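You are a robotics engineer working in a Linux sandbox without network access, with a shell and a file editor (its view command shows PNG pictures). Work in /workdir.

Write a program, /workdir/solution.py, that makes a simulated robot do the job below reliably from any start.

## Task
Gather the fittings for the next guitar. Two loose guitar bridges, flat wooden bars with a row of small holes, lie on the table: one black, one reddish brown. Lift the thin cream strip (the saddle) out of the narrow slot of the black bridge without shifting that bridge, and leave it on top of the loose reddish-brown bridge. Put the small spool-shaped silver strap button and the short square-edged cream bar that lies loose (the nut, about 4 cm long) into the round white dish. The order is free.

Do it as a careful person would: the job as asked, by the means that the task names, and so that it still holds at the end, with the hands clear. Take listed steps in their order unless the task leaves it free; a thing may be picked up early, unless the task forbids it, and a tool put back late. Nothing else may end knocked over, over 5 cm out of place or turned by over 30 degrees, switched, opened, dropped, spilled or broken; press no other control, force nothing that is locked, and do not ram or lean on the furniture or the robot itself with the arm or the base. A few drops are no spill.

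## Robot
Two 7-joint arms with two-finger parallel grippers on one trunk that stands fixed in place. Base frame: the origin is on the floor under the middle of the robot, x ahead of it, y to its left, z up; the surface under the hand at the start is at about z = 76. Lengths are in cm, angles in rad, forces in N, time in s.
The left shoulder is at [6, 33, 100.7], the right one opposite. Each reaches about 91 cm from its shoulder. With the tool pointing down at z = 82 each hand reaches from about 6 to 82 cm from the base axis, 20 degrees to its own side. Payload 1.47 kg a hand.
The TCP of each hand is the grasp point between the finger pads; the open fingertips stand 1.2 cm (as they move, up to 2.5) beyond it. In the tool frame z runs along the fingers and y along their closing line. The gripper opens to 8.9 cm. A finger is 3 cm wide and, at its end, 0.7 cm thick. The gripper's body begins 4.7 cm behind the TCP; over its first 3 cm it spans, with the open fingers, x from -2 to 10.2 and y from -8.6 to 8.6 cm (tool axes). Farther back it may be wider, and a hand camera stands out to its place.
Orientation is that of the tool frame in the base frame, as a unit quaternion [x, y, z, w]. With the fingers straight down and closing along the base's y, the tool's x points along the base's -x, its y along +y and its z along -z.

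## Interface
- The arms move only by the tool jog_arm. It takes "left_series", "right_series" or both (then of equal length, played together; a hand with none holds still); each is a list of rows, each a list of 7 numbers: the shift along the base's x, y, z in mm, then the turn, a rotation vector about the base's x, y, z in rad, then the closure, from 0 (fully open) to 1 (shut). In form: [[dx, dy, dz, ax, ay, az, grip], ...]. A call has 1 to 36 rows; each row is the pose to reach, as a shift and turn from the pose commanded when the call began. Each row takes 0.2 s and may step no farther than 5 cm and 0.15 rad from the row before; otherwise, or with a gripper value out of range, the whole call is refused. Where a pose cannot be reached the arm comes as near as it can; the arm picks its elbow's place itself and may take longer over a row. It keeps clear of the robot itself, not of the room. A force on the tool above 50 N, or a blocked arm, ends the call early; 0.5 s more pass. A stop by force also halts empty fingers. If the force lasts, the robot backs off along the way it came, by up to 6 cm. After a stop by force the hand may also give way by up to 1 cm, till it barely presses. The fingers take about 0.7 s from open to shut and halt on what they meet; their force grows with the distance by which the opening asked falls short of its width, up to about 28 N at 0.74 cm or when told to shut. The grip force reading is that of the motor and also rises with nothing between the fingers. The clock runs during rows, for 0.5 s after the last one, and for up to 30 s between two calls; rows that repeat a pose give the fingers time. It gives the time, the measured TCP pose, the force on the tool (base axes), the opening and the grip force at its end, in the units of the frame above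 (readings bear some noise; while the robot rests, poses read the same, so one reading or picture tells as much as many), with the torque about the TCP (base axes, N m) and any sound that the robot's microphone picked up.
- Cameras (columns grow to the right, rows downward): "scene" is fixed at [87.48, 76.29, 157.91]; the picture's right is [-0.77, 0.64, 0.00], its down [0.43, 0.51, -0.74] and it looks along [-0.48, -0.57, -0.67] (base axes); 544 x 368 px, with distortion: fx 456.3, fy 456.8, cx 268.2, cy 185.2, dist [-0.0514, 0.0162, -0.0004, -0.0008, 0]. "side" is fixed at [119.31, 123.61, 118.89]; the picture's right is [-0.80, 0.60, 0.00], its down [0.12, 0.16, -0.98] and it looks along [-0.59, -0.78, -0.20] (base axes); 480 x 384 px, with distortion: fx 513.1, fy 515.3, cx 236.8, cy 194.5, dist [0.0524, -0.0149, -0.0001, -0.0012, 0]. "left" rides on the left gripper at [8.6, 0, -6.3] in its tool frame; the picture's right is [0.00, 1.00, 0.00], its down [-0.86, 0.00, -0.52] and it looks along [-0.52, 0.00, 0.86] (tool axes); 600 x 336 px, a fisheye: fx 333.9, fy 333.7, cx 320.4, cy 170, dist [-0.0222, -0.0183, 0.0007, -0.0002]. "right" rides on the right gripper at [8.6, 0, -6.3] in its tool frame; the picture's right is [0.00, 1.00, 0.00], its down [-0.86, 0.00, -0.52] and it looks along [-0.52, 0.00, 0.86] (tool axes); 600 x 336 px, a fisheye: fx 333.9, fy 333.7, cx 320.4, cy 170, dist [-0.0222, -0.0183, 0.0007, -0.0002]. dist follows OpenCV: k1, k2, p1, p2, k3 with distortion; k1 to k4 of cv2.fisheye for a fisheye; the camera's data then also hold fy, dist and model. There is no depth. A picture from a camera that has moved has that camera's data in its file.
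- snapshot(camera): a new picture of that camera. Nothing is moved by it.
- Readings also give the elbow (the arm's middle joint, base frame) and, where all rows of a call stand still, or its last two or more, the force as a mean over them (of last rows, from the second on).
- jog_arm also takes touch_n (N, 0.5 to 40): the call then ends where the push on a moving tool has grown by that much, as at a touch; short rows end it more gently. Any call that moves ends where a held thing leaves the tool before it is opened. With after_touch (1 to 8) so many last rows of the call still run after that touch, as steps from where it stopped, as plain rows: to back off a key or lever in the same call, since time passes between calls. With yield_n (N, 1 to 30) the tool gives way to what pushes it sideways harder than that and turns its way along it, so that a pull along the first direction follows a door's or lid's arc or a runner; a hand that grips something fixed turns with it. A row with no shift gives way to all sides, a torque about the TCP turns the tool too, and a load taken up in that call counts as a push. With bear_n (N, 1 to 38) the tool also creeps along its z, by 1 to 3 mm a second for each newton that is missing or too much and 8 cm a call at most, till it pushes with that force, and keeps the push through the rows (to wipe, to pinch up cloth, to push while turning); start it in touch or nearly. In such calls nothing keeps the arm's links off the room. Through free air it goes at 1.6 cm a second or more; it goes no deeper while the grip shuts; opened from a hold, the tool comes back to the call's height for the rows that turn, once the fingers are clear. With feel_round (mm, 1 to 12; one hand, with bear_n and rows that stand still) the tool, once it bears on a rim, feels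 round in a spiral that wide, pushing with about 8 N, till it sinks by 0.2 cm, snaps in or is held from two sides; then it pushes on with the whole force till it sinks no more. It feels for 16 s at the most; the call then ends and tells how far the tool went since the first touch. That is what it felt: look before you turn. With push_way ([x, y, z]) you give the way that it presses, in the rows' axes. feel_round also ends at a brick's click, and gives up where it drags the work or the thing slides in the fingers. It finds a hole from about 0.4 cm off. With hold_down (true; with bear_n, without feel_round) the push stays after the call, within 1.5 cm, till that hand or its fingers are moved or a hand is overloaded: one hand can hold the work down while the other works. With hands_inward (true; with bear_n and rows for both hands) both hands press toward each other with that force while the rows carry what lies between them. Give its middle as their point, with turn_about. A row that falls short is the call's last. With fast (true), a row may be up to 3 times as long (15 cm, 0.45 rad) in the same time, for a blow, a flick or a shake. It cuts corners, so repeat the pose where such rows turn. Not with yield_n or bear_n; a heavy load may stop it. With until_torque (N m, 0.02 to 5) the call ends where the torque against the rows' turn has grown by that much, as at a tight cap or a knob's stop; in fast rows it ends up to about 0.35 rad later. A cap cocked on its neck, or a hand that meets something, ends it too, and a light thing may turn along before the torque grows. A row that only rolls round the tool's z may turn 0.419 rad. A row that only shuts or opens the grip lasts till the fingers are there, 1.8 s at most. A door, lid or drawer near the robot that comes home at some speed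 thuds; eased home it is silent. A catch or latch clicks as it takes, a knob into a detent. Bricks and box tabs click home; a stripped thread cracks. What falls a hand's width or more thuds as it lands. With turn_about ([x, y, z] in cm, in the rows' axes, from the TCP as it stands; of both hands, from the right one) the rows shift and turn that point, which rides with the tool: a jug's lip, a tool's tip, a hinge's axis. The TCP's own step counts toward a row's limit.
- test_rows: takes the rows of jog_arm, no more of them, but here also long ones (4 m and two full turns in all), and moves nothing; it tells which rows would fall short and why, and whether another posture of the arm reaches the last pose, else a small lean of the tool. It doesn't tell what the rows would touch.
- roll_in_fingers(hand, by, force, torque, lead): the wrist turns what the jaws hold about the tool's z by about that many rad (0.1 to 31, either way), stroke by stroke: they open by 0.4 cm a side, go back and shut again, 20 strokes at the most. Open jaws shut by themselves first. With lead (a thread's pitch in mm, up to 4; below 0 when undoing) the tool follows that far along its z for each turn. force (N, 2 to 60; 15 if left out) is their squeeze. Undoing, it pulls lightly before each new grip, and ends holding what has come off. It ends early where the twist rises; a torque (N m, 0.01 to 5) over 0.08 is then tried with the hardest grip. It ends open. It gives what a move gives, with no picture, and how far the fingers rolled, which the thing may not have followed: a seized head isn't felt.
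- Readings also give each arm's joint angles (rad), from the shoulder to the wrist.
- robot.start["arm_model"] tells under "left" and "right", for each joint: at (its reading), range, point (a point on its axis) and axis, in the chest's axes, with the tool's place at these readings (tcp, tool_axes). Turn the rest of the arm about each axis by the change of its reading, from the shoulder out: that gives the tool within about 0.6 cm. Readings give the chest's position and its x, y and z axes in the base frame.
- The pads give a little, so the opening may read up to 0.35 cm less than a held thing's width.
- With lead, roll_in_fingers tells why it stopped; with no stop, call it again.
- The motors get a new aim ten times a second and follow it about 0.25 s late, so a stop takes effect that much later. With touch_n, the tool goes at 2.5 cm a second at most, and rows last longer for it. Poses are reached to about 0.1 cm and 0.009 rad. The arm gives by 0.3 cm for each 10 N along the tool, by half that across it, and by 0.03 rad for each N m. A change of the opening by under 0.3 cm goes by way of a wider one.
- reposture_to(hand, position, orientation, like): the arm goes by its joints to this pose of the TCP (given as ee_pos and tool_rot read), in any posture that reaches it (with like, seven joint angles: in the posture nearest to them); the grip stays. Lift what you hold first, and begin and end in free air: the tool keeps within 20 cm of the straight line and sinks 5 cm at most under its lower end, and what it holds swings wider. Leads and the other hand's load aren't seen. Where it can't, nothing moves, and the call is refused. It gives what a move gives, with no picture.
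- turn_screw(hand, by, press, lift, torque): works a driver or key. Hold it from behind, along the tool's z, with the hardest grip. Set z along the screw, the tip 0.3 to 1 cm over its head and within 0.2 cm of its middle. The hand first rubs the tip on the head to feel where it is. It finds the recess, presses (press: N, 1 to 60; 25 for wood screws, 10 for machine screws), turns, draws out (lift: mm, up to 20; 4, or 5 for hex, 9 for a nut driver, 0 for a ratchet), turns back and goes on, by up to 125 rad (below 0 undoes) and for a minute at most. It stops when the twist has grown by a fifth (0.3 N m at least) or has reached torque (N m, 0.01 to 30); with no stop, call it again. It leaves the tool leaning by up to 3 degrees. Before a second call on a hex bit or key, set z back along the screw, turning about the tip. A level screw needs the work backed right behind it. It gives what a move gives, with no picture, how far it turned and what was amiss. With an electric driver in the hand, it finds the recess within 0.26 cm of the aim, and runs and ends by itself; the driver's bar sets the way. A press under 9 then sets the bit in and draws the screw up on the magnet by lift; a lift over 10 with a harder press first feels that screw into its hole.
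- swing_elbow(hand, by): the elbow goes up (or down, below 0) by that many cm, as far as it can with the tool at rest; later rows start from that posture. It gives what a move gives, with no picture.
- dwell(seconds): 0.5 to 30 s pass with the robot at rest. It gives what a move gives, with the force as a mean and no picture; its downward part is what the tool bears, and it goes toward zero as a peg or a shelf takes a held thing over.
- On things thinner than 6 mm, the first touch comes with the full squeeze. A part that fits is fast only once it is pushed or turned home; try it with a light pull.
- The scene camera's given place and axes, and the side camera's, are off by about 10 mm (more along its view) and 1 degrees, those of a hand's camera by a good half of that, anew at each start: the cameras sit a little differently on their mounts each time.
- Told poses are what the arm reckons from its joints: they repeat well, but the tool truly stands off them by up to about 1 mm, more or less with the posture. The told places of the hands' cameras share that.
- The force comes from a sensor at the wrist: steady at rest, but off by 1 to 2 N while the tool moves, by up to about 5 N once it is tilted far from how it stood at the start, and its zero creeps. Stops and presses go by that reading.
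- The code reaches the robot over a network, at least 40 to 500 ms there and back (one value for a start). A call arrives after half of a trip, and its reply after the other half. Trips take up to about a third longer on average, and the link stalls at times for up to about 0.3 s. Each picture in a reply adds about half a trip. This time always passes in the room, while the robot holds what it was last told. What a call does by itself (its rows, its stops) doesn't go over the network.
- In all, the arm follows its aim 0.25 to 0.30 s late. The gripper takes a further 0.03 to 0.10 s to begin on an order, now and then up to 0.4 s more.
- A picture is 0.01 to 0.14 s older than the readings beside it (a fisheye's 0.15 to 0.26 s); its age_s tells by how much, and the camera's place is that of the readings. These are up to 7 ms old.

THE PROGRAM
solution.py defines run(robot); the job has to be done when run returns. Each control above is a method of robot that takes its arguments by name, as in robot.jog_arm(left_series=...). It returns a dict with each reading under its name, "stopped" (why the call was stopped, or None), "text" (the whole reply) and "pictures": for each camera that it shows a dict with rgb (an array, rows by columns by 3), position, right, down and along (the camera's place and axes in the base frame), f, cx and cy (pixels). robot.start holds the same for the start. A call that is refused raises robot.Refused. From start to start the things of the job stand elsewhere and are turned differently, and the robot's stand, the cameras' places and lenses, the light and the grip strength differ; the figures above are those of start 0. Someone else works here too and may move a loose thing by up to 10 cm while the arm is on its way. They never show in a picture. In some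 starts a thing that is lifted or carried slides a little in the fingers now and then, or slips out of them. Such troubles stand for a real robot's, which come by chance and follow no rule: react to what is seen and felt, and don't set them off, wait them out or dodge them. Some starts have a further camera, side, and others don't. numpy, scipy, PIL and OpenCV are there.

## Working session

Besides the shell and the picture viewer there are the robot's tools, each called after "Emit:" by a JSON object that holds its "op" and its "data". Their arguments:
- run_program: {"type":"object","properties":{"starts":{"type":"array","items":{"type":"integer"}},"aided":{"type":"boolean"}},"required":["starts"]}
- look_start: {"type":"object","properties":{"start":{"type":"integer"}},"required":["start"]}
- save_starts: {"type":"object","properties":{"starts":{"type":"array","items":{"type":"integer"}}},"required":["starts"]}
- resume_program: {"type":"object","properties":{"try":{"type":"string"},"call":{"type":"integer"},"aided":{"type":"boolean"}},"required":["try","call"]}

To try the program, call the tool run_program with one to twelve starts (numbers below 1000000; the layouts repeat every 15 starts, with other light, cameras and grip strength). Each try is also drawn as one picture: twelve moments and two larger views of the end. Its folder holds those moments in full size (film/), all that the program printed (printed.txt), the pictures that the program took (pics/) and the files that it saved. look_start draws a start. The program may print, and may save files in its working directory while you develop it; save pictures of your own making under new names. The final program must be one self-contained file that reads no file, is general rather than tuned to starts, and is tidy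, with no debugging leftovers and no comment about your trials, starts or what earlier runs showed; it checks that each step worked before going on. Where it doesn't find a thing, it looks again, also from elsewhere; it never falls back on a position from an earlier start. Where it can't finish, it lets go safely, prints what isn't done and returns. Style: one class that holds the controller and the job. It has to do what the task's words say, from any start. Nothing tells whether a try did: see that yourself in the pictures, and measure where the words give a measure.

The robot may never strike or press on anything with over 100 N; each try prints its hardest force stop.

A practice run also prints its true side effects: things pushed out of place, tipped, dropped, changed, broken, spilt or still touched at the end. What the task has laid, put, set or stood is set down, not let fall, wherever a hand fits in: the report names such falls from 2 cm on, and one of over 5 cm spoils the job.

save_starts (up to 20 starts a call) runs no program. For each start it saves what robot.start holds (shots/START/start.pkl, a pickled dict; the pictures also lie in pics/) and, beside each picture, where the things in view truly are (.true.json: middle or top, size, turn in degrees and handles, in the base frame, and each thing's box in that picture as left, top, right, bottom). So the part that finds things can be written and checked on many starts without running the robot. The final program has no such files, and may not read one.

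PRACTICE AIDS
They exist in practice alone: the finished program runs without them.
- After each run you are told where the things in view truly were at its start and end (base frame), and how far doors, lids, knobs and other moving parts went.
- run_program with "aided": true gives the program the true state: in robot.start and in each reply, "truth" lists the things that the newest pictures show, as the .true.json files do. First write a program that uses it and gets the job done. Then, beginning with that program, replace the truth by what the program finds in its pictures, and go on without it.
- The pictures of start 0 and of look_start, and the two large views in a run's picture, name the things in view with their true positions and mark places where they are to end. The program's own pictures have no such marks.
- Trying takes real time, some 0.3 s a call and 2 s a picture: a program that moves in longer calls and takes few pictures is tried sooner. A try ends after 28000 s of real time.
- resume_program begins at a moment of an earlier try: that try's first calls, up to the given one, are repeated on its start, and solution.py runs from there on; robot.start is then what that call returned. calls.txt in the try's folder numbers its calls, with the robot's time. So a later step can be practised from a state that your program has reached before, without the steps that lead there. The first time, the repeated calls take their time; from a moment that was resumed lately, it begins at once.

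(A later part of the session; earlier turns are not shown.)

```bash
cd /workdir; sed -n 1,420p dev/main.py
```

```text
"""Gather guitar fittings: nut and strap button into the dish, the saddle onto the rosewood bridge.

Everything is found with the hand cameras, which are first calibrated against the table and the
fingers. Heights are found by touch. A hand pose is (x, y, z, yaw) with the tool pointing down;
the hand camera then stands back from the fingers, against the yaw direction. Lengths are in cm.
"""
from contextlib import suppress
from types import SimpleNamespace

import cv2
import numpy as np
from scipy import ndimage, sparse
from scipy.optimize import least_squares
from scipy.sparse.csgraph import dijkstra
from scipy.spatial import KDTree
from scipy.spatial.transform import Rotation

HANDS = ("left", "right")
OTHER = {"left": "right", "right": "left"}
GOALS = {"nut": "dish", "button": "dish", "saddle": "rosewood"}
TABLE = 76.0

# Arm and gripper.
ARM_SPAN, WRIST_OUT, WRIST_UP = 64.3, 7.6, 24.7
FULL_OPENING, LOOK_OPENING = 8.9, 2.5
FINGER_FRONT, FINGER_THICK = 1.3, 0.75
BODY_FRONT, BODY_SIDE = 2.0, 4.2  # the gripper's body, from the TCP and from each finger pad
CARRY_GAP = 4.4  # under a carried thing: just over the dish's rim
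TOUCH = 2.5  # N

# Colours as (ln R/G, ln G/B).
WOOD, ROSE, CREAM, GREY = np.array([(0.11, 0.24), (0.30, -0.05), (-0.02, 0.04), (-0.02, 0.02)])

# Length, width and height of each way a bar can lie; "seated" is the saddle in its slot.
BARS = {"nut": (4.3, 0.9, 0.6), "nut on edge": (4.3, 0.6, 0.9), "seated": (7.2, 0.3, 0.4),
        "upright": (7.2, 0.3, 0.9), "flat": (7.2, 0.9, 0.3), "rosewood": (17.0, 4.0, 0.55)}
LOOSE_LIES = {"nut": ("nut", "nut on edge"), "saddle": ("flat", "upright")}
BUTTON = (2.3, 1.5)
RIM, DISH_HEIGHT, DISH_FLOOR = 3.27, 3.5, 0.8
ROSEWOOD_TOP, EBONY_TOP = 0.9, 1.1
HOLE_PITCH, HOLE_ASIDE, SLOT_DEPTH = 1.08, 1.3, 0.55
# Half length, half width and height of what a finger must not land on; the ebony bridge is measured from its slot.
OBSTACLES = {"dish": (3.9, 3.9, DISH_HEIGHT), "rosewood": (8.7, 2.2, ROSEWOOD_TOP), "ebony": (7.2, 2.8, EBONY_TOP),
             "nut": (2.3, 0.6, 0.6), "button": (1.3, 0.9, 1.5)}
SURE, LIKELY = 0.55, 0.35  # detection scores

# Overlapping views, turned against each other, for calibration and search; then views from elsewhere.
SURVEY = {"right": [(30, -12, 106, 0.0), (56, -10, 101, -0.3), (62, -6, 99, -1.5), (66, -12, 96, -2.7)],
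          "left": [(62, 18, 100, -0.6), (64, 16, 99, -1.6), (58, 6, 101, -2.7), (48, -2, 98, -1.7)]}
WIDER_SURVEY = {"right": [(44, -2, 104, -1.6), (46, -24, 104, -1.6), (46, -42, 104, -2.2), (58, -26, 100, -3.0)],
                "left": [(44, 4, 104, -2.2), (64, 2, 96, -1.6), (64, 30, 101, -1.2), (58, 28, 104, -0.4)]}
GRID = np.dstack(np.meshgrid(np.arange(10.0, 91), np.arange(-65.0, 56)))  # 1 cm cells for routes


def axis(yaw):
    """Unit vector(s) in the table's plane."""
    return np.stack([np.cos(yaw), np.sin(yaw)], -1)


def wrap(angle, period=2 * np.pi):
    return (angle + period / 2) % period - period / 2


def distance(a, b):
    return np.linalg.norm(np.asarray(a)[..., :2] - np.asarray(b)[..., :2], axis=-1)


def placed(poses, local):
    """Points given in a thing's own axes, for each of its poses (x, y, yaw)."""
    poses, local = np.atleast_2d(poses), np.asarray(local)
    along, across = axis(poses[:, 2:]), axis(poses[:, 2:] + np.pi / 2)
    return poses[:, None, :2] + local[..., :1] * along + local[..., 1:] * across


def mean_seen(values):
    """Mean over the last axis that leaves out what was hidden (NaN)."""
    seen = np.isfinite(values)
    return np.where(seen, values, 0).sum(-1) / np.maximum(seen.sum(-1), 1)


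def likeness(tone, tint, spread):
    return np.exp(-((tone[..., 1:] - tint) ** 2).sum(-1) / spread ** 2)


def peaks(poses, scores, apart, count):
    order, best = np.argsort(-scores), []
    while len(order) and len(best) < count:
        best.append(poses[order[0]])
        order = order[distance(poses[order], best[-1]) > apart]
    return best


def fingertip(opening):
    """How far the fingertips stand beyond the TCP; they swing on 5.5 cm links."""
    return np.sqrt(5.5 ** 2 - (opening / 2 - 0.88) ** 2) - 2.98


class FittingsJob:
    """The controller and the job. A step that fails raises RuntimeError and is tried afresh."""

    def __init__(self, robot):
        self.robot, self.state = robot, robot.start
        self.aim, self.closure, self.shoulder, self.wrist_sign, self.mount = {}, {}, {}, {}, {}
        for hand in HANDS:
            self.aim[hand] = self.measured(hand)
            self.closure[hand] = 0.0
            model, picture = robot.start["arm_model"][hand], robot.start["pictures"][hand]
            self.shoulder[hand] = np.add(model["point"][0], robot.start["chest position"])
            self.wrist_sign[hand] = np.sign(model["axis"][6][2])
            tool = Rotation.from_quat(robot.start[hand + "_tool_rot"]).as_matrix()
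            self.mount[hand] = (tool.T @ np.subtract(picture["position"], robot.start[hand + "_ee_pos"]),
                                tool.T @ np.c_[picture["right"], picture["down"], picture["along"]])
        self.camera_fix = {hand: np.zeros(6) for hand in HANDS}
        self.colour_cast = {hand: np.zeros(2) for hand in HANDS}
        self.overview = {}  # each hand's calibration views
        self.bench = np.zeros(GRID.shape[:2], bool)
        self.known = {}  # where each thing was last seen, put or lost
        self.in_dish = {}
        self.handled, self.doubted = set(), set()
        self.misses = {item: [] for item in GOALS}  # hand poses at which a grip failed
        self.parked = set()
        self.held = None

    # ------------------------------------------------------------------ motion

    def measured(self, hand):
        tool = Rotation.from_quat(self.state[hand + "_tool_rot"]).as_matrix()
        return np.r_[self.state[hand + "_ee_pos"], np.arctan2(-tool[1, 0], -tool[0, 0])]

    def opening(self, hand):
        return self.state[hand + "_width"]

    def bearing(self, hand, point):
        d = np.asarray(point)[..., :2] - self.shoulder[hand][:2]
        return np.arctan2(d[..., 1], d[..., 0])

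    def reach(self, hand, z=TABLE + 7.5):
        return WRIST_OUT + np.sqrt(ARM_SPAN ** 2 - (z + WRIST_UP - self.shoulder[hand][2]) ** 2)

    def reaches(self, hand, xy):
        return distance(xy, self.shoulder[hand]) <= self.reach(hand)

    def within_reach(self, hand, pose):
        pose, shoulder = np.array(pose, float), self.shoulder[hand][:2]
        pose[:2] = shoulder + (pose[:2] - shoulder) * min(1, self.reach(hand, pose[2]) / distance(pose, shoulder))
        return pose

    def series(self, hand, poses):
        steps = ((np.array(poses) - self.aim[hand]) * (10, 10, 10, 1)).tolist()
        return {hand + "_series": [[x, y, z, 0.0, 0.0, yaw, self.closure[hand]] for x, y, z, yaw in steps]}

    def jog(self, hand, poses, touch=None):
        """Plays the poses; tells whether a touch ended them. Raises if stopped otherwise or the load is lost."""
        self.parked.discard(hand)
        for first in range(0, len(poses), 36):
            rows = np.array(poses[first:first + 36])
            self.state = self.robot.jog_arm(**self.series(hand, rows), **({"touch_n": touch} if touch else {}))
            stopped, reached, aim = self.state["stopped"], self.measured(hand), rows[-1]
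            reached[3] = aim[3] + wrap(reached[3] - aim[3])
            touched = bool(touch and stopped and "left the tool" not in stopped)
            if touched:
                aim[2] = reached[2]
            astray = np.linalg.norm(reached[:3] - aim[:3]) > 0.45 or abs(reached[3] - aim[3]) > 0.05
            self.aim[hand] = reached if astray or (stopped and not touched) else aim
            self.check_load(hand)
            if touched:
                return True
            if stopped or astray:
                raise RuntimeError(stopped or f"the {hand} hand fell short of its pose")
        return False

    def check_load(self, hand):
        if self.held and self.held.hand == hand and self.opening(hand) < 0.45 * self.held.width:
            item, self.held = self.held.item, None
            self.known[item] = SimpleNamespace(kind="lost", xy=self.aim[hand][:2], yaw=None, top=TABLE + 0.5, score=0)
            raise RuntimeError("it slipped out of the fingers")

    def path(self, hand, waypoints, speed):
        """Eased straight legs, along which the wrist's own angle changes evenly."""
        poses, a = [], self.aim[hand]
        for b in (self.within_reach(hand, w) for w in waypoints):
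            swing = self.bearing(hand, b) - self.bearing(hand, a)
            turn = b[3] - a[3] - swing
            count = int(np.ceil(max(2, np.linalg.norm(b[:3] - a[:3]) / speed, (abs(turn) + 1.5 * abs(swing)) / 0.09)))
            t = (1 - np.cos(np.linspace(0, np.pi, count + 1)[1:])) / 2
            points = a[:3] + np.outer(t, b[:3] - a[:3])
            poses.extend(np.c_[points, a[3] + t * turn + self.bearing(hand, points) - self.bearing(hand, a)])
            a = b
        return poses

    def glide(self, hand, *waypoints, speed=3.0):
        self.jog(hand, self.path(hand, waypoints, speed))

    def rise(self, hand, z, speed=2.0):
        x, y, now, yaw = self.aim[hand]
        if z > now + 0.05:
            self.glide(hand, (x, y, z, yaw), speed=speed)

    def wrist_angle(self, hand, pose):
        """The last joint's angle to be expected at a pose; it ends at about +-3.05."""
        now = self.wrist_sign[hand] * self.state[hand + "_joint angles"][6]
        return now + pose[3] - self.aim[hand][3] - self.bearing(hand, pose) + self.bearing(hand, self.aim[hand])

    def easy_yaw(self, hand, xy):
        """The yaw at xy that needs least turning while the wrist stays well off its ends."""
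        angle = self.wrist_angle(hand, np.r_[xy, 0, 0])
        return np.clip(self.wrist_angle(hand, self.aim[hand]), -2.0, 2.0) - angle

    def travel(self, hand, options, route, speed=3.0):
        """Goes to the handiest reachable one of the poses; route(pose) gives the points on the way."""
        yaw = self.aim[hand][3]
        turned = [self.within_reach(hand, np.r_[p[:3], yaw + wrap(p[3] - yaw) + k * 2 * np.pi])
                  for p in options for k in (-1, 0, 1)]
        turned = [p for p in turned if abs(self.wrist_angle(hand, p)) < 3.5]
        turned.sort(key=lambda p: 0.1 * abs(p[3] - yaw) + max(0, abs(self.wrist_angle(hand, p)) - 2.3))
        elbow_up = abs(self.state[hand + "_joint angles"][2]) < 0.9
        for pose in turned if elbow_up or self.held else ():
            points = np.array([self.aim[hand][:3], *route(pose), pose[:3]])
            gone = np.cumsum(distance(points[1:], points[:-1]) + 1e-3)
            swing = self.bearing(hand, points[1:]) - self.bearing(hand, points[0])
            yaws = yaw + swing + gone / gone[-1] * (pose[3] - yaw - swing[-1])
            poses = self.path(hand, np.c_[points[1:], yaws], speed)
            trial = poses[::-(len(poses) // 30 + 1)][::-1]
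            if "every row is in reach" in self.robot.test_rows(**self.series(hand, trial))["text"]:
                return self.jog(hand, poses)
        if self.held:
            raise RuntimeError("no way to carry it there")
        self.reposture(hand, turned[0])

    def reposture(self, hand, pose):
        """Goes to the pose from high above, in the posture with the elbow straight up."""
        x, y, z, _ = self.aim[hand]
        try:
            self.glide(hand, (x, y, max(z, TABLE + 24), self.easy_yaw(hand, (x, y))), speed=2.0)
        except RuntimeError:
            if self.aim[hand][2] < TABLE + 14:
                raise
        above = self.within_reach(hand, np.r_[pose[:2], max(pose[2], TABLE + 24), pose[3]])
        bearing, sign = self.bearing(hand, above), self.wrist_sign[hand]
        like = np.array([-sign * bearing, 0.3, 0, 1.7, 0, 1.3, sign * wrap(pose[3] - bearing + np.pi)])
        turn = Rotation.from_euler("z", pose[3]) * Rotation.from_quat([0, 1, 0, 0])
        self.state = self.robot.reposture_to(hand=hand, position=above[:3].tolist(),
                                             orientation=turn.as_quat().tolist(), like=like.tolist())
        self.aim[hand] = self.measured(hand)
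        self.glide(hand, np.r_[pose[:3], self.aim[hand][3] + wrap(pose[3] - self.aim[hand][3])])

    def fly(self, hand, *options):
        """Travels over everything on the bench, and higher for a long way beyond it."""
        start = self.aim[hand]

        def route(pose):
            beyond = self.beyond_bench(start) or self.beyond_bench(pose)
            far = distance(start, pose) > 6 or abs(pose[3] - start[3]) > 0.5
            z = max(start[2], pose[2], TABLE + (16 if beyond and far else 9))
            return [np.r_[p[:2], z] for p in (start, pose) if z > p[2] + 1]

        self.travel(hand, options, route)

    def park(self, hand):
        if hand not in self.parked:
            xy = self.shoulder[hand][:2] + (42, 30 * np.sign(self.shoulder[hand][1]))
            self.rise(hand, TABLE + 16)
            self.fly(hand, np.r_[xy, TABLE + 28, self.easy_yaw(hand, xy)])
            self.parked.add(hand)

    def set_opening(self, hand, width, wait=False):
        self.closure[hand] = float(np.clip(1 - width / FULL_OPENING, 0, 1))
        if wait:
            with suppress(RuntimeError):  # the opening tells the outcome
                self.jog(hand, [self.aim[hand]])

    def feel_down(self, hand, expected, force=TOUCH):
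        """Lowers the hand to a touch, slowest near the expected height. Gives the height, or None."""
        last = None
        for _ in range(4):
            x, y, z, yaw = self.aim[hand]
            rows = []
            while z > expected - 0.7:
                z -= 0.25 if z > expected + 0.7 else 0.1
                rows.append((x, y, z, yaw))
            if not self.jog(hand, rows, touch=force):
                return None
            z = self.aim[hand][2]
            if z < expected + 0.3 or (last is not None and last - z < 0.15):  # an early touch must repeat
                break
            last = z
        return z

    # ------------------------------------------------------------------ routes

    def beyond_bench(self, point):
        return not self.bench.any() or point[0] > GRID[self.bench][:, 0].max()

    def map_bench(self, views):
        plans = [self.chart(view, GRID.mean((0, 1)), np.ptp(GRID, axis=(0, 1)) / 2, TABLE, res=1.0) for view in views]
        wood = np.zeros_like(self.bench)
        for plan in plans:
            like = likeness(plan.tone, WOOD, 0.11) > 0.5
            if like.any():
                wood |= like & (plan.tone[..., 0] > np.median(plan.tone[like][:, 0]) - 0.35)
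        labels, count = ndimage.label(ndimage.binary_opening(wood | self.bench, iterations=2))
        if count:
            cells = np.argwhere(labels == 1 + np.bincount(labels.ravel())[1:].argmax())[:, ::-1].astype(np.int32)
            self.bench = cv2.fillConvexPoly(np.zeros(wood.shape, np.uint8), cv2.convexHull(cells), 1) > 0

    def carry_route(self, hand, goal, avoid_dish):
        """Corners of a short way that keeps a load over the bench or the table behind it."""
        support = self.bench | (GRID[..., 0] >= GRID[self.bench][:, 0].max(initial=0))
        cost = 1 + 6 * np.clip(1 - ndimage.distance_transform_edt(support) / 7, 0, 1) ** 2 + 20 * ~support
        cost += 100 * ~self.reaches(hand, GRID)
        if avoid_dish and "dish" in self.known:
            cost += 4 * np.clip((9 - distance(GRID, self.known["dish"].xy)) / 3, 0, 1)
        index = np.arange(cost.size).reshape(cost.shape)
        links = []
        for di, dj in ((0, 1), (1, 0), (1, 1), (1, -1), (1, 2), (2, 1), (1, -2), (2, -1)):
            a, b = index[:-2, 2:-2].ravel(), np.roll(index, (-di, -dj), (0, 1))[:-2, 2:-2].ravel()
            links.append(np.c_[np.hypot(di, dj) * (cost.flat[a] + cost.flat[b]), a, b])
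        weight, a, b = np.vstack(links).T
        graph = sparse.csr_matrix((weight, (a.astype(int), b.astype(int))), (cost.size, cost.size))
        cells = [distance(GRID, self.aim[hand]).argmin()]
        before = dijkstra(graph, False, distance(GRID, goal).argmin(), return_predecessors=True)[1]
        while before[cells[-1]] >= 0:
            cells.append(before[cells[-1]])
        return cv2.approxPolyDP(GRID.reshape(-1, 2)[cells].astype(np.float32), 2.0, False)[1:-1, 0]

    def free_spot(self, near, hands):
        """A bare place on the bench that the hands reach."""
        room = ndimage.distance_transform_edt(self.bench)
        for name, thing in self.known.items():
            if not self.held or name != self.held.item:
                stretch = np.linspace(-6, 6, 7) * (name == "rosewood")
                for point in placed(np.r_[thing.xy, thing.yaw or 0], np.c_[stretch, 0 * stretch])[0]:
                    room = np.minimum(room, distance(GRID, point) - (3.5 if name == "dish" else 2.5))
        for hand in hands:
            room = np.minimum(room, 2 * (self.reach(hand) - distance(GRID, self.shoulder[hand])))
        return GRID.reshape(-1, 2)[(np.minimum(room, 7) - 0.03 * distance(GRID, near)).argmax()]

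    # ------------------------------------------------------------------ cameras

    def look(self, hand):
        return self.make_view(hand, self.robot.snapshot(camera=hand)["pictures"][hand], self.opening(hand))

    @staticmethod
    def make_view(hand, picture, opening):
        return SimpleNamespace(
            hand=hand, opening=opening, rgb=np.asarray(picture["rgb"], np.float32),
            told=(np.array(picture["position"]), np.c_[picture["right"], picture["down"], picture["along"]]),
            focal=np.array([picture["f"], picture["fy"]]), centre=np.array([picture["cx"], picture["cy"]]),
            bend=np.r_[np.array(picture["dist"])[::-1], 1])

    @staticmethod
    def corrected(place, fix):
        return place[0] + place[1] @ fix[:3], place[1] @ Rotation.from_rotvec(fix[3:]).as_matrix()

    def eye(self, view):
        return self.corrected(view.told, self.camera_fix[view.hand])

    def eye_in_tool(self, view):
        return self.corrected(self.mount[view.hand], self.camera_fix[view.hand])

    @staticmethod
    def pixels(view, eye, points):
        q = (np.asarray(points) - eye[0]) @ eye[1]
        r = np.hypot(q[..., 0], q[..., 1]) + 1e-9
        angle = np.minimum(np.arctan2(r, q[..., 2]), 1.4)
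        return view.centre + view.focal * q[..., :2] * (angle * np.polyval(view.bend, angle ** 2) / r)[..., None]

    @staticmethod
    def rays(view, pixels):
        p = (pixels - view.centre) / view.focal
        angle = bent = np.linalg.norm(p, axis=-1, keepdims=True) + 1e-9
        for _ in range(8):
            angle = bent / np.polyval(view.bend, angle ** 2)
        return np.concatenate([p * np.sin(angle) / bent, np.cos(angle)], -1)

    def unhidden(self, view, margin):
        """The pixels that show neither the fingers nor what they hold."""
        mask = (view.rgb.max(2) > 0).astype(np.uint8)
        half, tip = view.opening / 2, fingertip(view.opening)
        boxes = [(1.5, (side * half, side * (half + thick)), (tip - front, tip - back)) for side in (-1, 1)
                 for thick, front, back in ((FINGER_THICK, 0, 2.2), (1.3, 1.9, 5), (2.2, 4.2, 6))]
        if self.held and self.held.hand == view.hand:
            boxes.append((self.held.overhang, (-half, half), (tip + self.held.below, tip - 1)))
        for length, ys, zs in boxes:
            corners = [(x, y, z) for x in (-length, length) for y in ys for z in zs]
            outline = self.pixels(view, self.eye_in_tool(view), corners).round().astype(np.int32)
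            cv2.fillConvexPoly(mask, cv2.convexHull(outline), 0)
        return cv2.erode(mask, np.ones((2 * margin + 1,) * 2, np.uint8))

    def tones(self, hand, rgb):
        """Log brightness and the two colour ratios, freed of the camera's cast; glaring white counts as cream."""
        r, g, b = np.moveaxis(np.log(rgb + 8), -1, 0)
        tint = np.dstack([r - g, g - b]) - self.colour_cast[hand]
        glare = np.clip((rgb.min(2, keepdims=True) - 215) / 30, 0, 1)
        return np.dstack([(r + g + b) / 3, tint + glare * (CREAM - tint)]).astype(np.float32)

    def chart(self, view, centre, half, z, yaw=0.0, res=None, margin=4):
        """The view as seen from straight above, true to scale for things at the height z."""
        eye = self.eye(view)
        height = eye[0][2] - z
        res = res or float(np.clip(height / 330, 0.05, 0.1))
        u, v = (np.arange(-int(h / res), int(h / res) + 1) * res for h in np.broadcast_to(half, 2))
        xy = np.asarray(centre)[:2] + u[None, :, None] * axis(yaw) + v[:, None, None] * axis(yaw + np.pi / 2)
        at = self.pixels(view, eye, np.dstack([xy, np.full(xy.shape[:2], z)])).astype(np.float32)
        rgb = cv2.remap(view.rgb, at, None, cv2.INTER_LINEAR, borderMode=cv2.BORDER_REPLICATE)
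        rgb = cv2.GaussianBlur(rgb, (0, 0), 0.7)
        seen = cv2.remap(self.unhidden(view, margin), at, None, cv2.INTER_NEAREST) > 0
        seen &= distance(xy, eye[0]) < 1.6 * height
        tone = self.tones(view.hand, rgb)
        tone[~seen] = np.nan
        return SimpleNamespace(rgb=rgb, tone=tone, seen=seen, xy=xy, u=u, v=v, res=res, z=z, eye=eye[0])

    @staticmethod
    def sample(plan, image, xy):
        """Values of one of an unturned chart's images at sets of points; NaN where hidden."""
        at = ((xy - plan.xy[0, 0]) / plan.res).astype(np.float32)
        return np.concatenate([cv2.remap(image, at[k:k + 20000], None, cv2.INTER_LINEAR, borderValue=(np.nan,) * 4)
                               for k in range(0, len(at), 20000)])

    # ------------------------------------------------------------------ calibration
```

```bash
cd /workdir; sed -n 420,780p dev/main.py
```

```text
    # ------------------------------------------------------------------ calibration

    def survey(self, hand, poses):
        if not self.held:
            self.set_opening(hand, LOOK_OPENING)
        views = []
        for pose in poses:
            self.fly(hand, np.array(pose, float))
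            views.append(self.look(hand))
        return views

    def take_hand(self, hand):
        """Clears the other arm away and, the first time, calibrates this one's camera."""
        self.park(OTHER[hand])
        if hand not in self.overview:
            views = self.survey(hand, SURVEY[hand])
            self.calibrate(views)
            self.balance_colours(views)
            self.map_bench(views)
            self.overview[hand] = views

    def balance_colours(self, views):
        """Finds the cast that best explains both the bench's wood and the grey of floor and paper."""
        hand = views[0].hand
        rgb = np.vstack([cv2.blur(view.rgb, (5, 5))[::8, ::8] for view in views])
        tints = self.tones(hand, rgb)[(rgb.min(2) > 50) & (rgb.min(2) < 215)][:, 1:]
        casts, tree = np.mgrid[-0.3:0.3:25j, -0.3:0.3:25j].reshape(2, -1).T, KDTree(tints)
        woody, grey = (tree.query_ball_point(casts + tint, radius, return_length=True)
                       for tint, radius in ((WOOD, 0.04), (GREY, 0.07)))
        wood = WOOD + casts[(woody * (grey + 1)).argmax()]
        for radius in (0.07, 0.05):
            wood = np.median(tints[distance(tints, wood) < radius], 0)
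        self.colour_cast[hand] += wood - WOOD

    def matching_rays(self, views, search):
        """Rays, in each camera's axes, to the spots of the table that two views share."""
        eyes = [self.eye(view) for view in views]
        middle = np.mean([place[:2] + axes[:2, 2] * (TABLE - place[2]) / axes[2, 2] for place, axes in eyes], 0)
        plans = [self.chart(view, middle, 30, TABLE, res=0.1, margin=4 + search // 2) for view in views]
        first, second = (cv2.GaussianBlur(np.sqrt(plan.rgb.mean(2)), (0, 0), 0.7) for plan in plans)
        span = search + 10
        both = np.pad((plans[0].seen & plans[1].seen)[span:-span, span:-span], span).astype(np.uint8)
        corners = cv2.goodFeaturesToTrack(first, 200, 0.004, 8, mask=cv2.erode(both, np.ones((21, 21))), blockSize=9)
        spots = []
        for u, v in [] if corners is None else corners[:, 0].astype(int):
            fit = cv2.matchTemplate(second[v - span:v + span + 1, u - span:u + span + 1],
                                    first[v - 10:v + 11, u - 10:u + 11], cv2.TM_CCOEFF_NORMED)
            j, i = np.unravel_index(fit.argmax(), fit.shape)
            if fit[j, i] > 0.85 and 0 < i < 2 * search and 0 < j < 2 * search:
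                top = fit[j - 1:j + 2, i - 1:i + 2]
                down, right = np.gradient(top)
                mixed = (right[2, 1] - right[0, 1]) / 2
                sharpness = -np.array([[np.diff(top[1], 2)[0], mixed], [mixed, np.diff(top[:, 1], 2)[0]]])
                if np.linalg.eigvalsh(sharpness)[0] > 0.012:
                    shift = np.array([i, j]) - search + np.linalg.solve(sharpness, [right[1, 1], down[1, 1]])
                    spots.append([(u, v), (u, v) + shift])
        xy = plans[0].xy[0, 0] + plans[0].res * np.reshape(spots, (-1, 2, 2))
        points = np.dstack([xy, np.full(xy.shape[:2], TABLE)])
        return [(points[:, k] - place) @ axes for k, (place, axes) in enumerate(eyes)]

    def finger_rays(self, views):
        """Rays to the two fingers' tips and outer edges, which stay dark in all views; or None."""
        grey, view = np.max([view.rgb.max(2) for view in views], 0), views[0]
        middle = view.opening / 2 + FINGER_THICK / 2

        def edge(line):
            """Where a line of pixels goes from light to dark."""
            k = int(np.argmax(line < line.min() + 25))
            if k < 5 or k + 3 >= len(line) or line[k - 5] < line.min() + 45:
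                return np.nan
            return k - 4.5 + np.clip((line[k - 4:k + 3] - line[k + 3]) / (line[k - 5] - line[k + 3]), 0, 1).sum()

        marks = []
        for side in (-1, 1):
            corner = (FINGER_FRONT, side * middle, fingertip(view.opening))
            u, v = self.pixels(view, self.eye_in_tool(view), corner).astype(int)
            tip = v - 30 + edge(cv2.blur(grey, (5, 1))[v - 30:v + 30, u - 12:u + 13].min(1))
            if np.isnan(tip):
                return None
            rows, columns = int(tip) + np.arange(7, 23, 2), u + side * np.arange(40, -15, -1)
            outer = np.array([(columns[0] - side * edge(grey[row - 1:row + 2, columns].mean(0)), row) for row in rows])
            outer = outer[np.isfinite(outer[:, 0])]
            if len(outer) < 3:
                return None
            flank = np.median(outer, 0)
            marks.append([(flank[0] - side * 7, tip), flank])
        return self.rays(view, np.array(marks))

    def finger_errors(self, view, rays, fix):
        """How far the fingers seem off the tool's midline, off their known spread and off their known tip."""
        place, axes = self.corrected(self.mount[view.hand], fix)
        ways = rays @ axes.T
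        points = place + ways * (FINGER_FRONT - place[0]) / ways[..., :1]
        left, right = points[:, 1, 1]
        return np.array([(left + right) / 2, (right - left - view.opening) / 2 - FINGER_THICK,
                         points[:, 0, 2].mean() - fingertip(view.opening)])

    def calibrate(self, views):
        """Finds how the camera really sits on the hand, so that all views agree about the table."""
        hand = views[0].hand

        def residuals(fix, pairs, fingers, slack):
            parts = [fix / np.repeat([0.6, 0.01], 3)]
            for pair, rays in pairs:
                hits, slopes = [], []
                for view, ray in zip(pair, rays):
                    place, axes = self.corrected(view.told, fix)
                    ways = ray @ axes.T
                    slopes.append(ways[:, :2] / ways[:, 2:])
                    hits.append(place[:2] + slopes[-1] * (TABLE - place[2]))
                gap, shear = hits[0] - hits[1], slopes[1] - slopes[0]
                size = np.linalg.norm(shear, axis=1) + 1e-9
                parts.append((gap[:, 0] * shear[:, 1] - gap[:, 1] * shear[:, 0]) / size / (0.04 * slack))
                parts.append((gap * shear).sum(1) / size / (np.hypot(0.04, 0.12 * size) * slack))  # may be height
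            if fingers is not None:
                errors = self.finger_errors(views[0], fingers, fix) / [0.02, 0.04, 0.06] / slack
                parts.append(np.repeat(errors, [100, 10, 40]))
            return np.concatenate(parts)

        for search, slacks in ((28, (20, 6, 2)), (8, (6, 2, 1))):
            pairs = [((a, b), self.matching_rays((a, b), search)) for k, a in enumerate(views) for b in views[:k]]
            fingers = self.finger_rays(views)
            for slack in slacks:
                self.camera_fix[hand] = least_squares(residuals, self.camera_fix[hand], loss="cauchy",
                                                      x_scale=np.repeat([1, 0.03], 3), args=(pairs, fingers, slack)).x

    # ------------------------------------------------------------------ finding things

    def bar_guesses(self, plan, length, width):
        """Poses of a bar that has one of the chart's straight edges for a long side."""
        light = np.log(plan.rgb + 8)
        guesses = [np.zeros((0, 3))]
        for image in (light[..., 2] * 100 - 305, (light[..., 0] - light[..., 1]) * 400 + 100):
            lines = cv2.createLineSegmentDetector().detect(np.clip(image, 0, 255).astype(np.uint8))[0]
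            for a, b in [] if lines is None else plan.xy[0, 0] + lines.reshape(-1, 2, 2) * plan.res:
                size, middle = distance(a, b), (a + b) / 2
                if size > 0.22 * length and np.isfinite(self.sample(plan, plan.tone, np.array([[a, middle, b]]))).any():
                    yaw, slack = np.arctan2(*(b - a)[::-1]), abs(length - size) / 2 + 0.3
                    local = [(t, side * (width / 2 + extra)) for t in np.arange(-slack, slack, 0.1 + length / 70)
                             for side in (-1, 1) for extra in (0, 0.12)]
                    guesses.append(np.c_[placed(np.r_[middle, yaw], local)[0], np.full(len(local), yaw)])
        return np.vstack(guesses)

    def bar_scores(self, plan, image, poses, kind):
        """0 to 1: the bar's colour inside its outline, and something else all round it."""
        length, width, _ = BARS[kind]
        gap = 1.6 * plan.res + 0.012 * length + 0.03 * width
        inset = min(gap, width / 2)
        stations = np.linspace(-1, 1, 10) * (length / 2 - 0.3)
        border = np.array([(t, s * width / 2, 0, s) for s in (-1, 1) for t in stations]
                          + [(s * length / 2, t * (width - inset), s, 0) for s in (-1, 1) for t in (-0.25, 0, 0.25)])
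        depth = np.where(border[:, 2:3] != 0, 1.6 * gap, inset)
        inner = self.sample(plan, image, placed(poses, border[:, :2] - border[:, 2:] * depth))
        outer = self.sample(plan, image, placed(poses, border[:, :2] + border[:, 2:] * np.maximum(depth, gap)))
        if kind == "rosewood":
            fit, contrast = inner, inner * (1 - outer)
        else:
            uneven = inner[..., 0] - mean_seen(inner[..., 0])[:, None]
            fit = likeness(inner, CREAM, 0.12) * np.exp(-(uneven / 0.25) ** 2)
            step = (inner - outer) / [0.13, 0.04, 0.04]
            contrast = (1 - 1 / (1 + (step ** 2).sum(-1))) * np.exp(-(np.minimum(step[..., 0], 0) / 1.5) ** 2)
        sides, ends = contrast[:, :20].reshape(-1, 2, 10), (contrast * fit)[:, 20:].reshape(-1, 2, 3)
        end_seen = np.isfinite(ends).sum(2) > 1
        end_score = np.where(end_seen, mean_seen(ends), 1).min(1) * np.array([0, 0.7, 1])[end_seen.sum(1)]
        enough_seen = np.clip(np.isfinite(sides).mean((1, 2)) / 0.25 - 1, 0, 1)
        return mean_seen(sides).prod(1) ** 0.75 * np.sqrt(end_score) * mean_seen(fit) * enough_seen

    def fit_edges(self, view, pose, kind, z):
        """Centres a bar's pose between its edges, to a fraction of a pixel."""
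        length, width, _ = BARS[kind]
        for _ in range(2):
            plan = self.chart(view, pose, (0.55 * length + 0.6, width / 2 + 0.6), z, pose[2], 0.025)
            u, v, tone = plan.u, plan.v, np.dstack([np.exp(plan.tone[..., 0] - 5), plan.tone[..., 1:]])
            middles = []
            for columns in np.array_split(np.nonzero(abs(u) < length / 2 - 0.3)[0], 12):
                slope, edges = np.gradient(tone[:, columns].mean(1), axis=0), []
                for side in (-1, 1):
                    near = abs(v - side * width / 2) < 0.2 + 0.04 * width
                    weight = np.maximum(-side * slope[near, 0], 0) ** 2 if width < 0.5 else (slope[near] ** 2).sum(1)
                    edges.append(weight @ v[near] / (weight.sum() + 1e-12))
                if np.isfinite(edges).all():
                    middles.append((u[columns].mean(), np.mean(edges)))
            if len(middles) < 4:
                break
            along, across = np.array(middles).T
            turn, offset = least_squares(lambda p: p[0] * along + p[1] - across, [0, np.median(across)],
                                         loss="cauchy", f_scale=0.02).x
            slope = (np.gradient(tone[abs(v - np.clip(offset, -0.3, 0.3)) < 0.3 * width].mean(0), axis=0) ** 2).sum(1)
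            windows = [(side, abs(u - side * length / 2) < 0.25 + 0.05 * length) for side in (-1, 1)]
            shifts = [u[near][slope[near].argmax()] - side * length / 2
                      for side, near in windows if np.isfinite(slope[near]).all()]
            pose = np.r_[placed(pose, [(np.mean(shifts or [0]), offset)])[0, 0], pose[2] + turn]
        return pose

    def find_bars(self, view, kind, centre, half, base=0.0):
        length, width, height = BARS[kind]
        plan = self.chart(view, centre, np.add(half, length / 2 + 1), TABLE + base + height)
        guesses = self.bar_guesses(plan, length, width)
        if not len(guesses):
            return []
        image = plan.tone
        if kind == "rosewood":  # its colour, drawn over its holes, its slot and what lies on it
            image = ndimage.grey_closing(np.nan_to_num(likeness(plan.tone, ROSE, 0.15)), int(1.2 / plan.res))
            image = np.where(plan.seen, np.clip(1.8 * image - 0.3, 0, 1), np.nan).astype(np.float32)
        nudges = np.mgrid[-2:2:5j, -1:1:5j, -1:1:5j].reshape(3, -1).T
        ring = np.mgrid[-1:1:9j, -1:1:2j].reshape(2, -1).T * (length / 2 + 0.6, width / 2 + 0.8)
        found = []
        for pose in peaks(guesses, self.bar_scores(plan, image, guesses, kind), width / 2 + 1.5, 8):
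            for size in (0.16, 0.07):
                poses = np.c_[placed(pose, nudges[:, :2] * size)[0], pose[2] + nudges[:, 2] * size * 2.5 / length]
                scores = self.bar_scores(plan, image, poses, kind)
                pose = poses[scores.argmax()]
            if scores.max() > 0.15:
                around, inside = self.sample(plan, plan.tone, placed(pose, [ring, ring * (0.7, 0)]))
                pale = around[:, 0] > mean_seen(inside[:, 0]) - 0.4
                wood = np.maximum(likeness(around, WOOD, 0.11), likeness(around, ROSE, 0.13))
                pose = self.fit_edges(view, pose, kind, plan.z)
                found.append(SimpleNamespace(
                    kind=kind, xy=pose[:2], yaw=pose[2], base=TABLE + base, top=plan.z, score=scores.max(),
                    on_wood=mean_seen(wood), on_paper=mean_seen(pale * (1 - wood))))
        return found

    def hole_row(self, view, saddle):
        """0 to 1: how plainly a bridge's row of six holes runs beside the saddle's place."""
        plan = self.chart(view, saddle.xy, 6, saddle.base)
        light = plan.tone[..., 0].copy()
        row = np.array([(k * HOLE_PITCH / 2, 0) for k in range(-6, 7)])
        shifts = [(t, side * HOLE_ASIDE + s) for side in (-1, 1)
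                  for t in np.linspace(-0.4, 0.4, 9) for s in (-0.15, 0, 0.15)]
        values = self.sample(plan, light, placed(np.r_[saddle.xy, saddle.yaw], row + np.array(shifts)[:, None]))
        depth = np.clip((np.minimum(values[:, :-1:2], values[:, 2::2]) - values[:, 1::2]) / 0.2, -1, 1)
        return max(0.0, (np.nansum(depth, 1) / np.maximum(np.isfinite(depth).sum(1), 3)).max())

    def find_dish(self, view, centre, half):
        """Looks for the rim: a colourless ring that is lighter than both its sides."""
        plan = self.chart(view, centre, np.add(half, RIM + 1), TABLE + DISH_HEIGHT)
        white = np.log(cv2.GaussianBlur(plan.rgb.min(2), (0, 0), 0.06 / plan.res) + 8)
        white[~plan.seen] = np.nan
        plain = likeness(plan.tone, GREY, 0.15).astype(np.float32)
        ways = axis(np.linspace(0, 2 * np.pi, 24, endpoint=False))

        def scores_at(centres):
            inner, rim, outer = (self.sample(plan, white, centres[:, None] + (RIM + d) * ways) for d in (-0.5, 0, 0.5))
            ridge = (np.clip((rim - inner) / 0.2, -1, 1) + np.clip((rim - outer) / 0.2, -1, 1)) / 2
            ridge *= self.sample(plan, plain, centres[:, None] + RIM * ways)
            return mean_seen(ridge) * np.clip(np.isfinite(ridge).mean(1) / 0.25 - 1, 0, 1)

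        stride = int(0.3 / plan.res)
        centres, nudges = plan.xy[::stride, ::stride].reshape(-1, 2), np.mgrid[-3:4, -3:4].reshape(2, -1).T
        found = []
        for xy in peaks(centres, scores_at(centres), 2, 3):
            for size in (0.1, 0.04):
                scores = scores_at(xy + nudges * size)
                weight = np.exp((scores - scores.max()) / 0.02)
                xy = xy + size * weight @ nudges / weight.sum()
            found.append(SimpleNamespace(kind="dish", xy=xy, yaw=None, top=plan.z, score=scores.max()))
        return found

    def dish_contents(self, view, dish):
        """The parts on the dish's smooth grey floor, each with the direction to the free side of it."""
        plan = self.chart(view, dish.xy, RIM, TABLE + DISH_FLOOR + 0.7, res=0.05)
        radius = np.where(plan.seen, distance(plan.xy, dish.xy), np.inf)
        tone, contents = np.nan_to_num(plan.tone), {}
        warmth = cv2.GaussianBlur(tone[..., 1:].sum(2), (0, 0), 1.5)
        warm = warmth > np.percentile(warmth[radius < 2.4], 40) + 0.06
        cream = ndimage.binary_opening(warm & (radius < 2.6), iterations=4)
        if cream.sum() * plan.res ** 2 > 0.9:
            offsets = plan.xy[cream] - dish.xy
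            across = np.linalg.eigh(np.cov(offsets.T))[1][:, 0]
            contents["nut"] = across * (-1 if offsets.mean(0) @ across > 0 else 1)
        glints = cv2.morphologyEx(tone[..., 0], cv2.MORPH_TOPHAT, np.ones((9, 9)))
        glints = cv2.GaussianBlur(glints * ((radius < 2.3) & ~ndimage.binary_dilation(cream, iterations=5)), (0, 0), 10)
        if glints.max() > 0.04:
            contents["button"] = dish.xy - plan.xy.reshape(-1, 2)[glints.argmax()]
        return {item: np.arctan2(way[1], way[0]) for item, way in contents.items()}

    @staticmethod
    def spool_shape(yaw, slope):
        """Chart points on a button, and just outside its outline, seen at a slope; yaw None: stood on end."""
        length, diameter = BUTTON
        angles = np.linspace(0, 2 * np.pi, 24, endpoint=False)
        if yaw is None:
            along, side, up = np.eye(3)[[2, 0, 1]]
        else:
            along, side, up = np.r_[axis(yaw), 0], np.r_[axis(yaw + np.pi / 2), 0], np.array([0, 0, 1])
        round_it = axis(angles[::2]) @ np.array([side, up])
        profile = ((-1, 0.6), (-0.5, 0.2), (0, 0.5), (0.5, 0.2), (1, 0.6))
        body = np.vstack([t * along + r * round_it for t, r in profile])
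        normals = np.c_[axis(angles), -axis(angles) @ slope]
        lengthwise = normals @ along
        outward = normals - np.outer(lengthwise, along)
        outward /= np.linalg.norm(outward, axis=1, keepdims=True) + 1e-9
        rim = np.outer(np.tanh(4 * lengthwise), along) * length / 2 + outward * diameter / 2
        return body[:, :2] - np.outer(body[:, 2], slope), rim[:, :2] - np.outer(rim[:, 2], slope) + 0.2 * axis(angles)

    def find_button(self, view, centre, half, base=0.0):
        """Fits the spool's outline to small colourless patches of dark and glint that stand out from the ground."""
        plan = self.chart(view, centre, np.add(half, 3), TABLE + base + BUTTON[1] / 2)
        small = cv2.resize(plan.rgb, None, fx=plan.res / 0.25, fy=plan.res / 0.25, interpolation=cv2.INTER_AREA)
        ground = cv2.resize(cv2.medianBlur(small.astype(np.uint8), 21), plan.rgb.shape[1::-1]).astype(np.float32)
        change = plan.tone - self.tones(view.hand, ground)
        odd = (1 - np.exp(-((change / [0.55, 0.16, 0.16]) ** 2).sum(-1) ** 1.5)).astype(np.float32)
        weight = np.nan_to_num(odd * np.where(change[..., 0] < 0, 1, 0.4) * likeness(plan.tone, [0, 0.05], 0.3))
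        spot = cv2.GaussianBlur(weight, (0, 0), 0.5 / plan.res) - cv2.GaussianBlur(weight, (0, 0), 1.5 / plan.res)
        detail = abs(plan.rgb.mean(2) - cv2.GaussianBlur(plan.rgb.mean(2), (0, 0), 0.25 / plan.res))
        nudges = np.mgrid[-4:5, -4:5].reshape(2, -1).T

        def best_fit(xy, size, yaws):
            fits, centres = [], (xy + nudges * size)[:, None]
            for yaw in yaws:
                body, outline = self.spool_shape(yaw, (xy - plan.eye[:2]) / (plan.z - plan.eye[2]))
                inside, outside = (self.sample(plan, odd, centres + points) for points in (body, outline))
                scores = np.nan_to_num(inside).mean(1) - np.nan_to_num(outside, nan=0.4).mean(1) - 0.06 * (yaw is None)
                fits.append((scores.max(), centres[scores.argmax(), 0], yaw, body, outline))
            return max(fits, key=lambda fit: fit[0])

        found = []
        for xy in peaks(plan.xy[spot > 0.1], spot[spot > 0.1], 2, 12):
            _, xy, yaw, _, _ = best_fit(xy, 0.15, [None, *np.radians(np.arange(0, 180, 12))])
            near_yaws = [None] if yaw is None else yaw + np.radians(np.arange(-12, 13, 2))
            score, xy, yaw, body, outline = best_fit(xy, 0.04, near_yaws)
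            inside, around = (self.sample(plan, plan.tone, (xy + points)[None])[0] for points in (body, 1.2 * outline))
            if score > 0.15 and np.isfinite(inside).mean() > 0.8 and np.isfinite(around).mean() > 0.5:
                floor = np.nanmedian(around, 0)
                alone = mean_seen(np.exp(-(((around - floor) / [0.6, 0.2, 0.2]) ** 2).sum(1)))
                darker = floor[0] - np.nanpercentile(inside[:, 0], 30)
                sparkle = np.nanpercentile(self.sample(plan, detail, (xy + 0.7 * body)[None]), 60) / np.exp(floor[0])
                signs = [(score - 0.3) / 0.5, (alone - 0.45) / 0.35, darker / 0.4, (sparkle - 0.02) / 0.05]
                score = np.clip(signs, 0, 1).prod() * likeness(np.nanmedian(inside, 0), [0, 0.05], 0.4)
                found.append(SimpleNamespace(
                    kind="button", xy=xy, yaw=yaw, base=TABLE + base, top=TABLE + base + BUTTON[yaw is not None],
                    score=score, on_wood=mean_seen(likeness(around, WOOD, 0.11))))
        return found

    def find(self, name, view, centre, half):
        """Candidates for a thing within reach, best first, weighed by what they lie on."""
        last = self.known[name] if name in self.handled else None
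        if name == "dish":
            found = self.find_dish(view, centre, half)
        elif name == "button":
            found = self.find_button(view, centre, half)
        elif name == "saddle":
            found = self.find_bars(view, "seated", centre, half, EBONY_TOP)
        else:
            found = self.find_bars(view, name, centre, half)
        if last and name in LOOSE_LIES:  # it may lie on the table or on a bridge
            found += [thing for kind in LOOSE_LIES[name] for thing in self.find_bars(view, kind, centre, half, 0.5)]
        for thing in found:
            if thing.kind == "seated":
                thing.score *= min(1, 0.2 + self.hole_row(view, thing)) * (1 - 0.7 * thing.on_wood)
            elif name in GOALS:
                may_lie_elsewhere = last and distance(thing.xy, last.xy) < 15
                thing.score *= np.interp(thing.on_wood, [0.15, 0.55], [0.95 if may_lie_elsewhere else 0.45, 1])
                sight = np.linspace(np.r_[thing.xy, thing.top], self.eye(view)[0], 30)
                sight = sight[sight[:, 2] < TABLE + DISH_HEIGHT]
                if "dish" in self.known and distance(sight, self.known["dish"].xy).min() < RIM + 0.3:
                    thing.score *= 0.5  # the dish is in the line of sight
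        found = [t for t in found if any(distance(t.xy, self.shoulder[h]) < self.reach(h) + 3 for h in HANDS)]
        return self.distinct(found)

    @staticmethod
```

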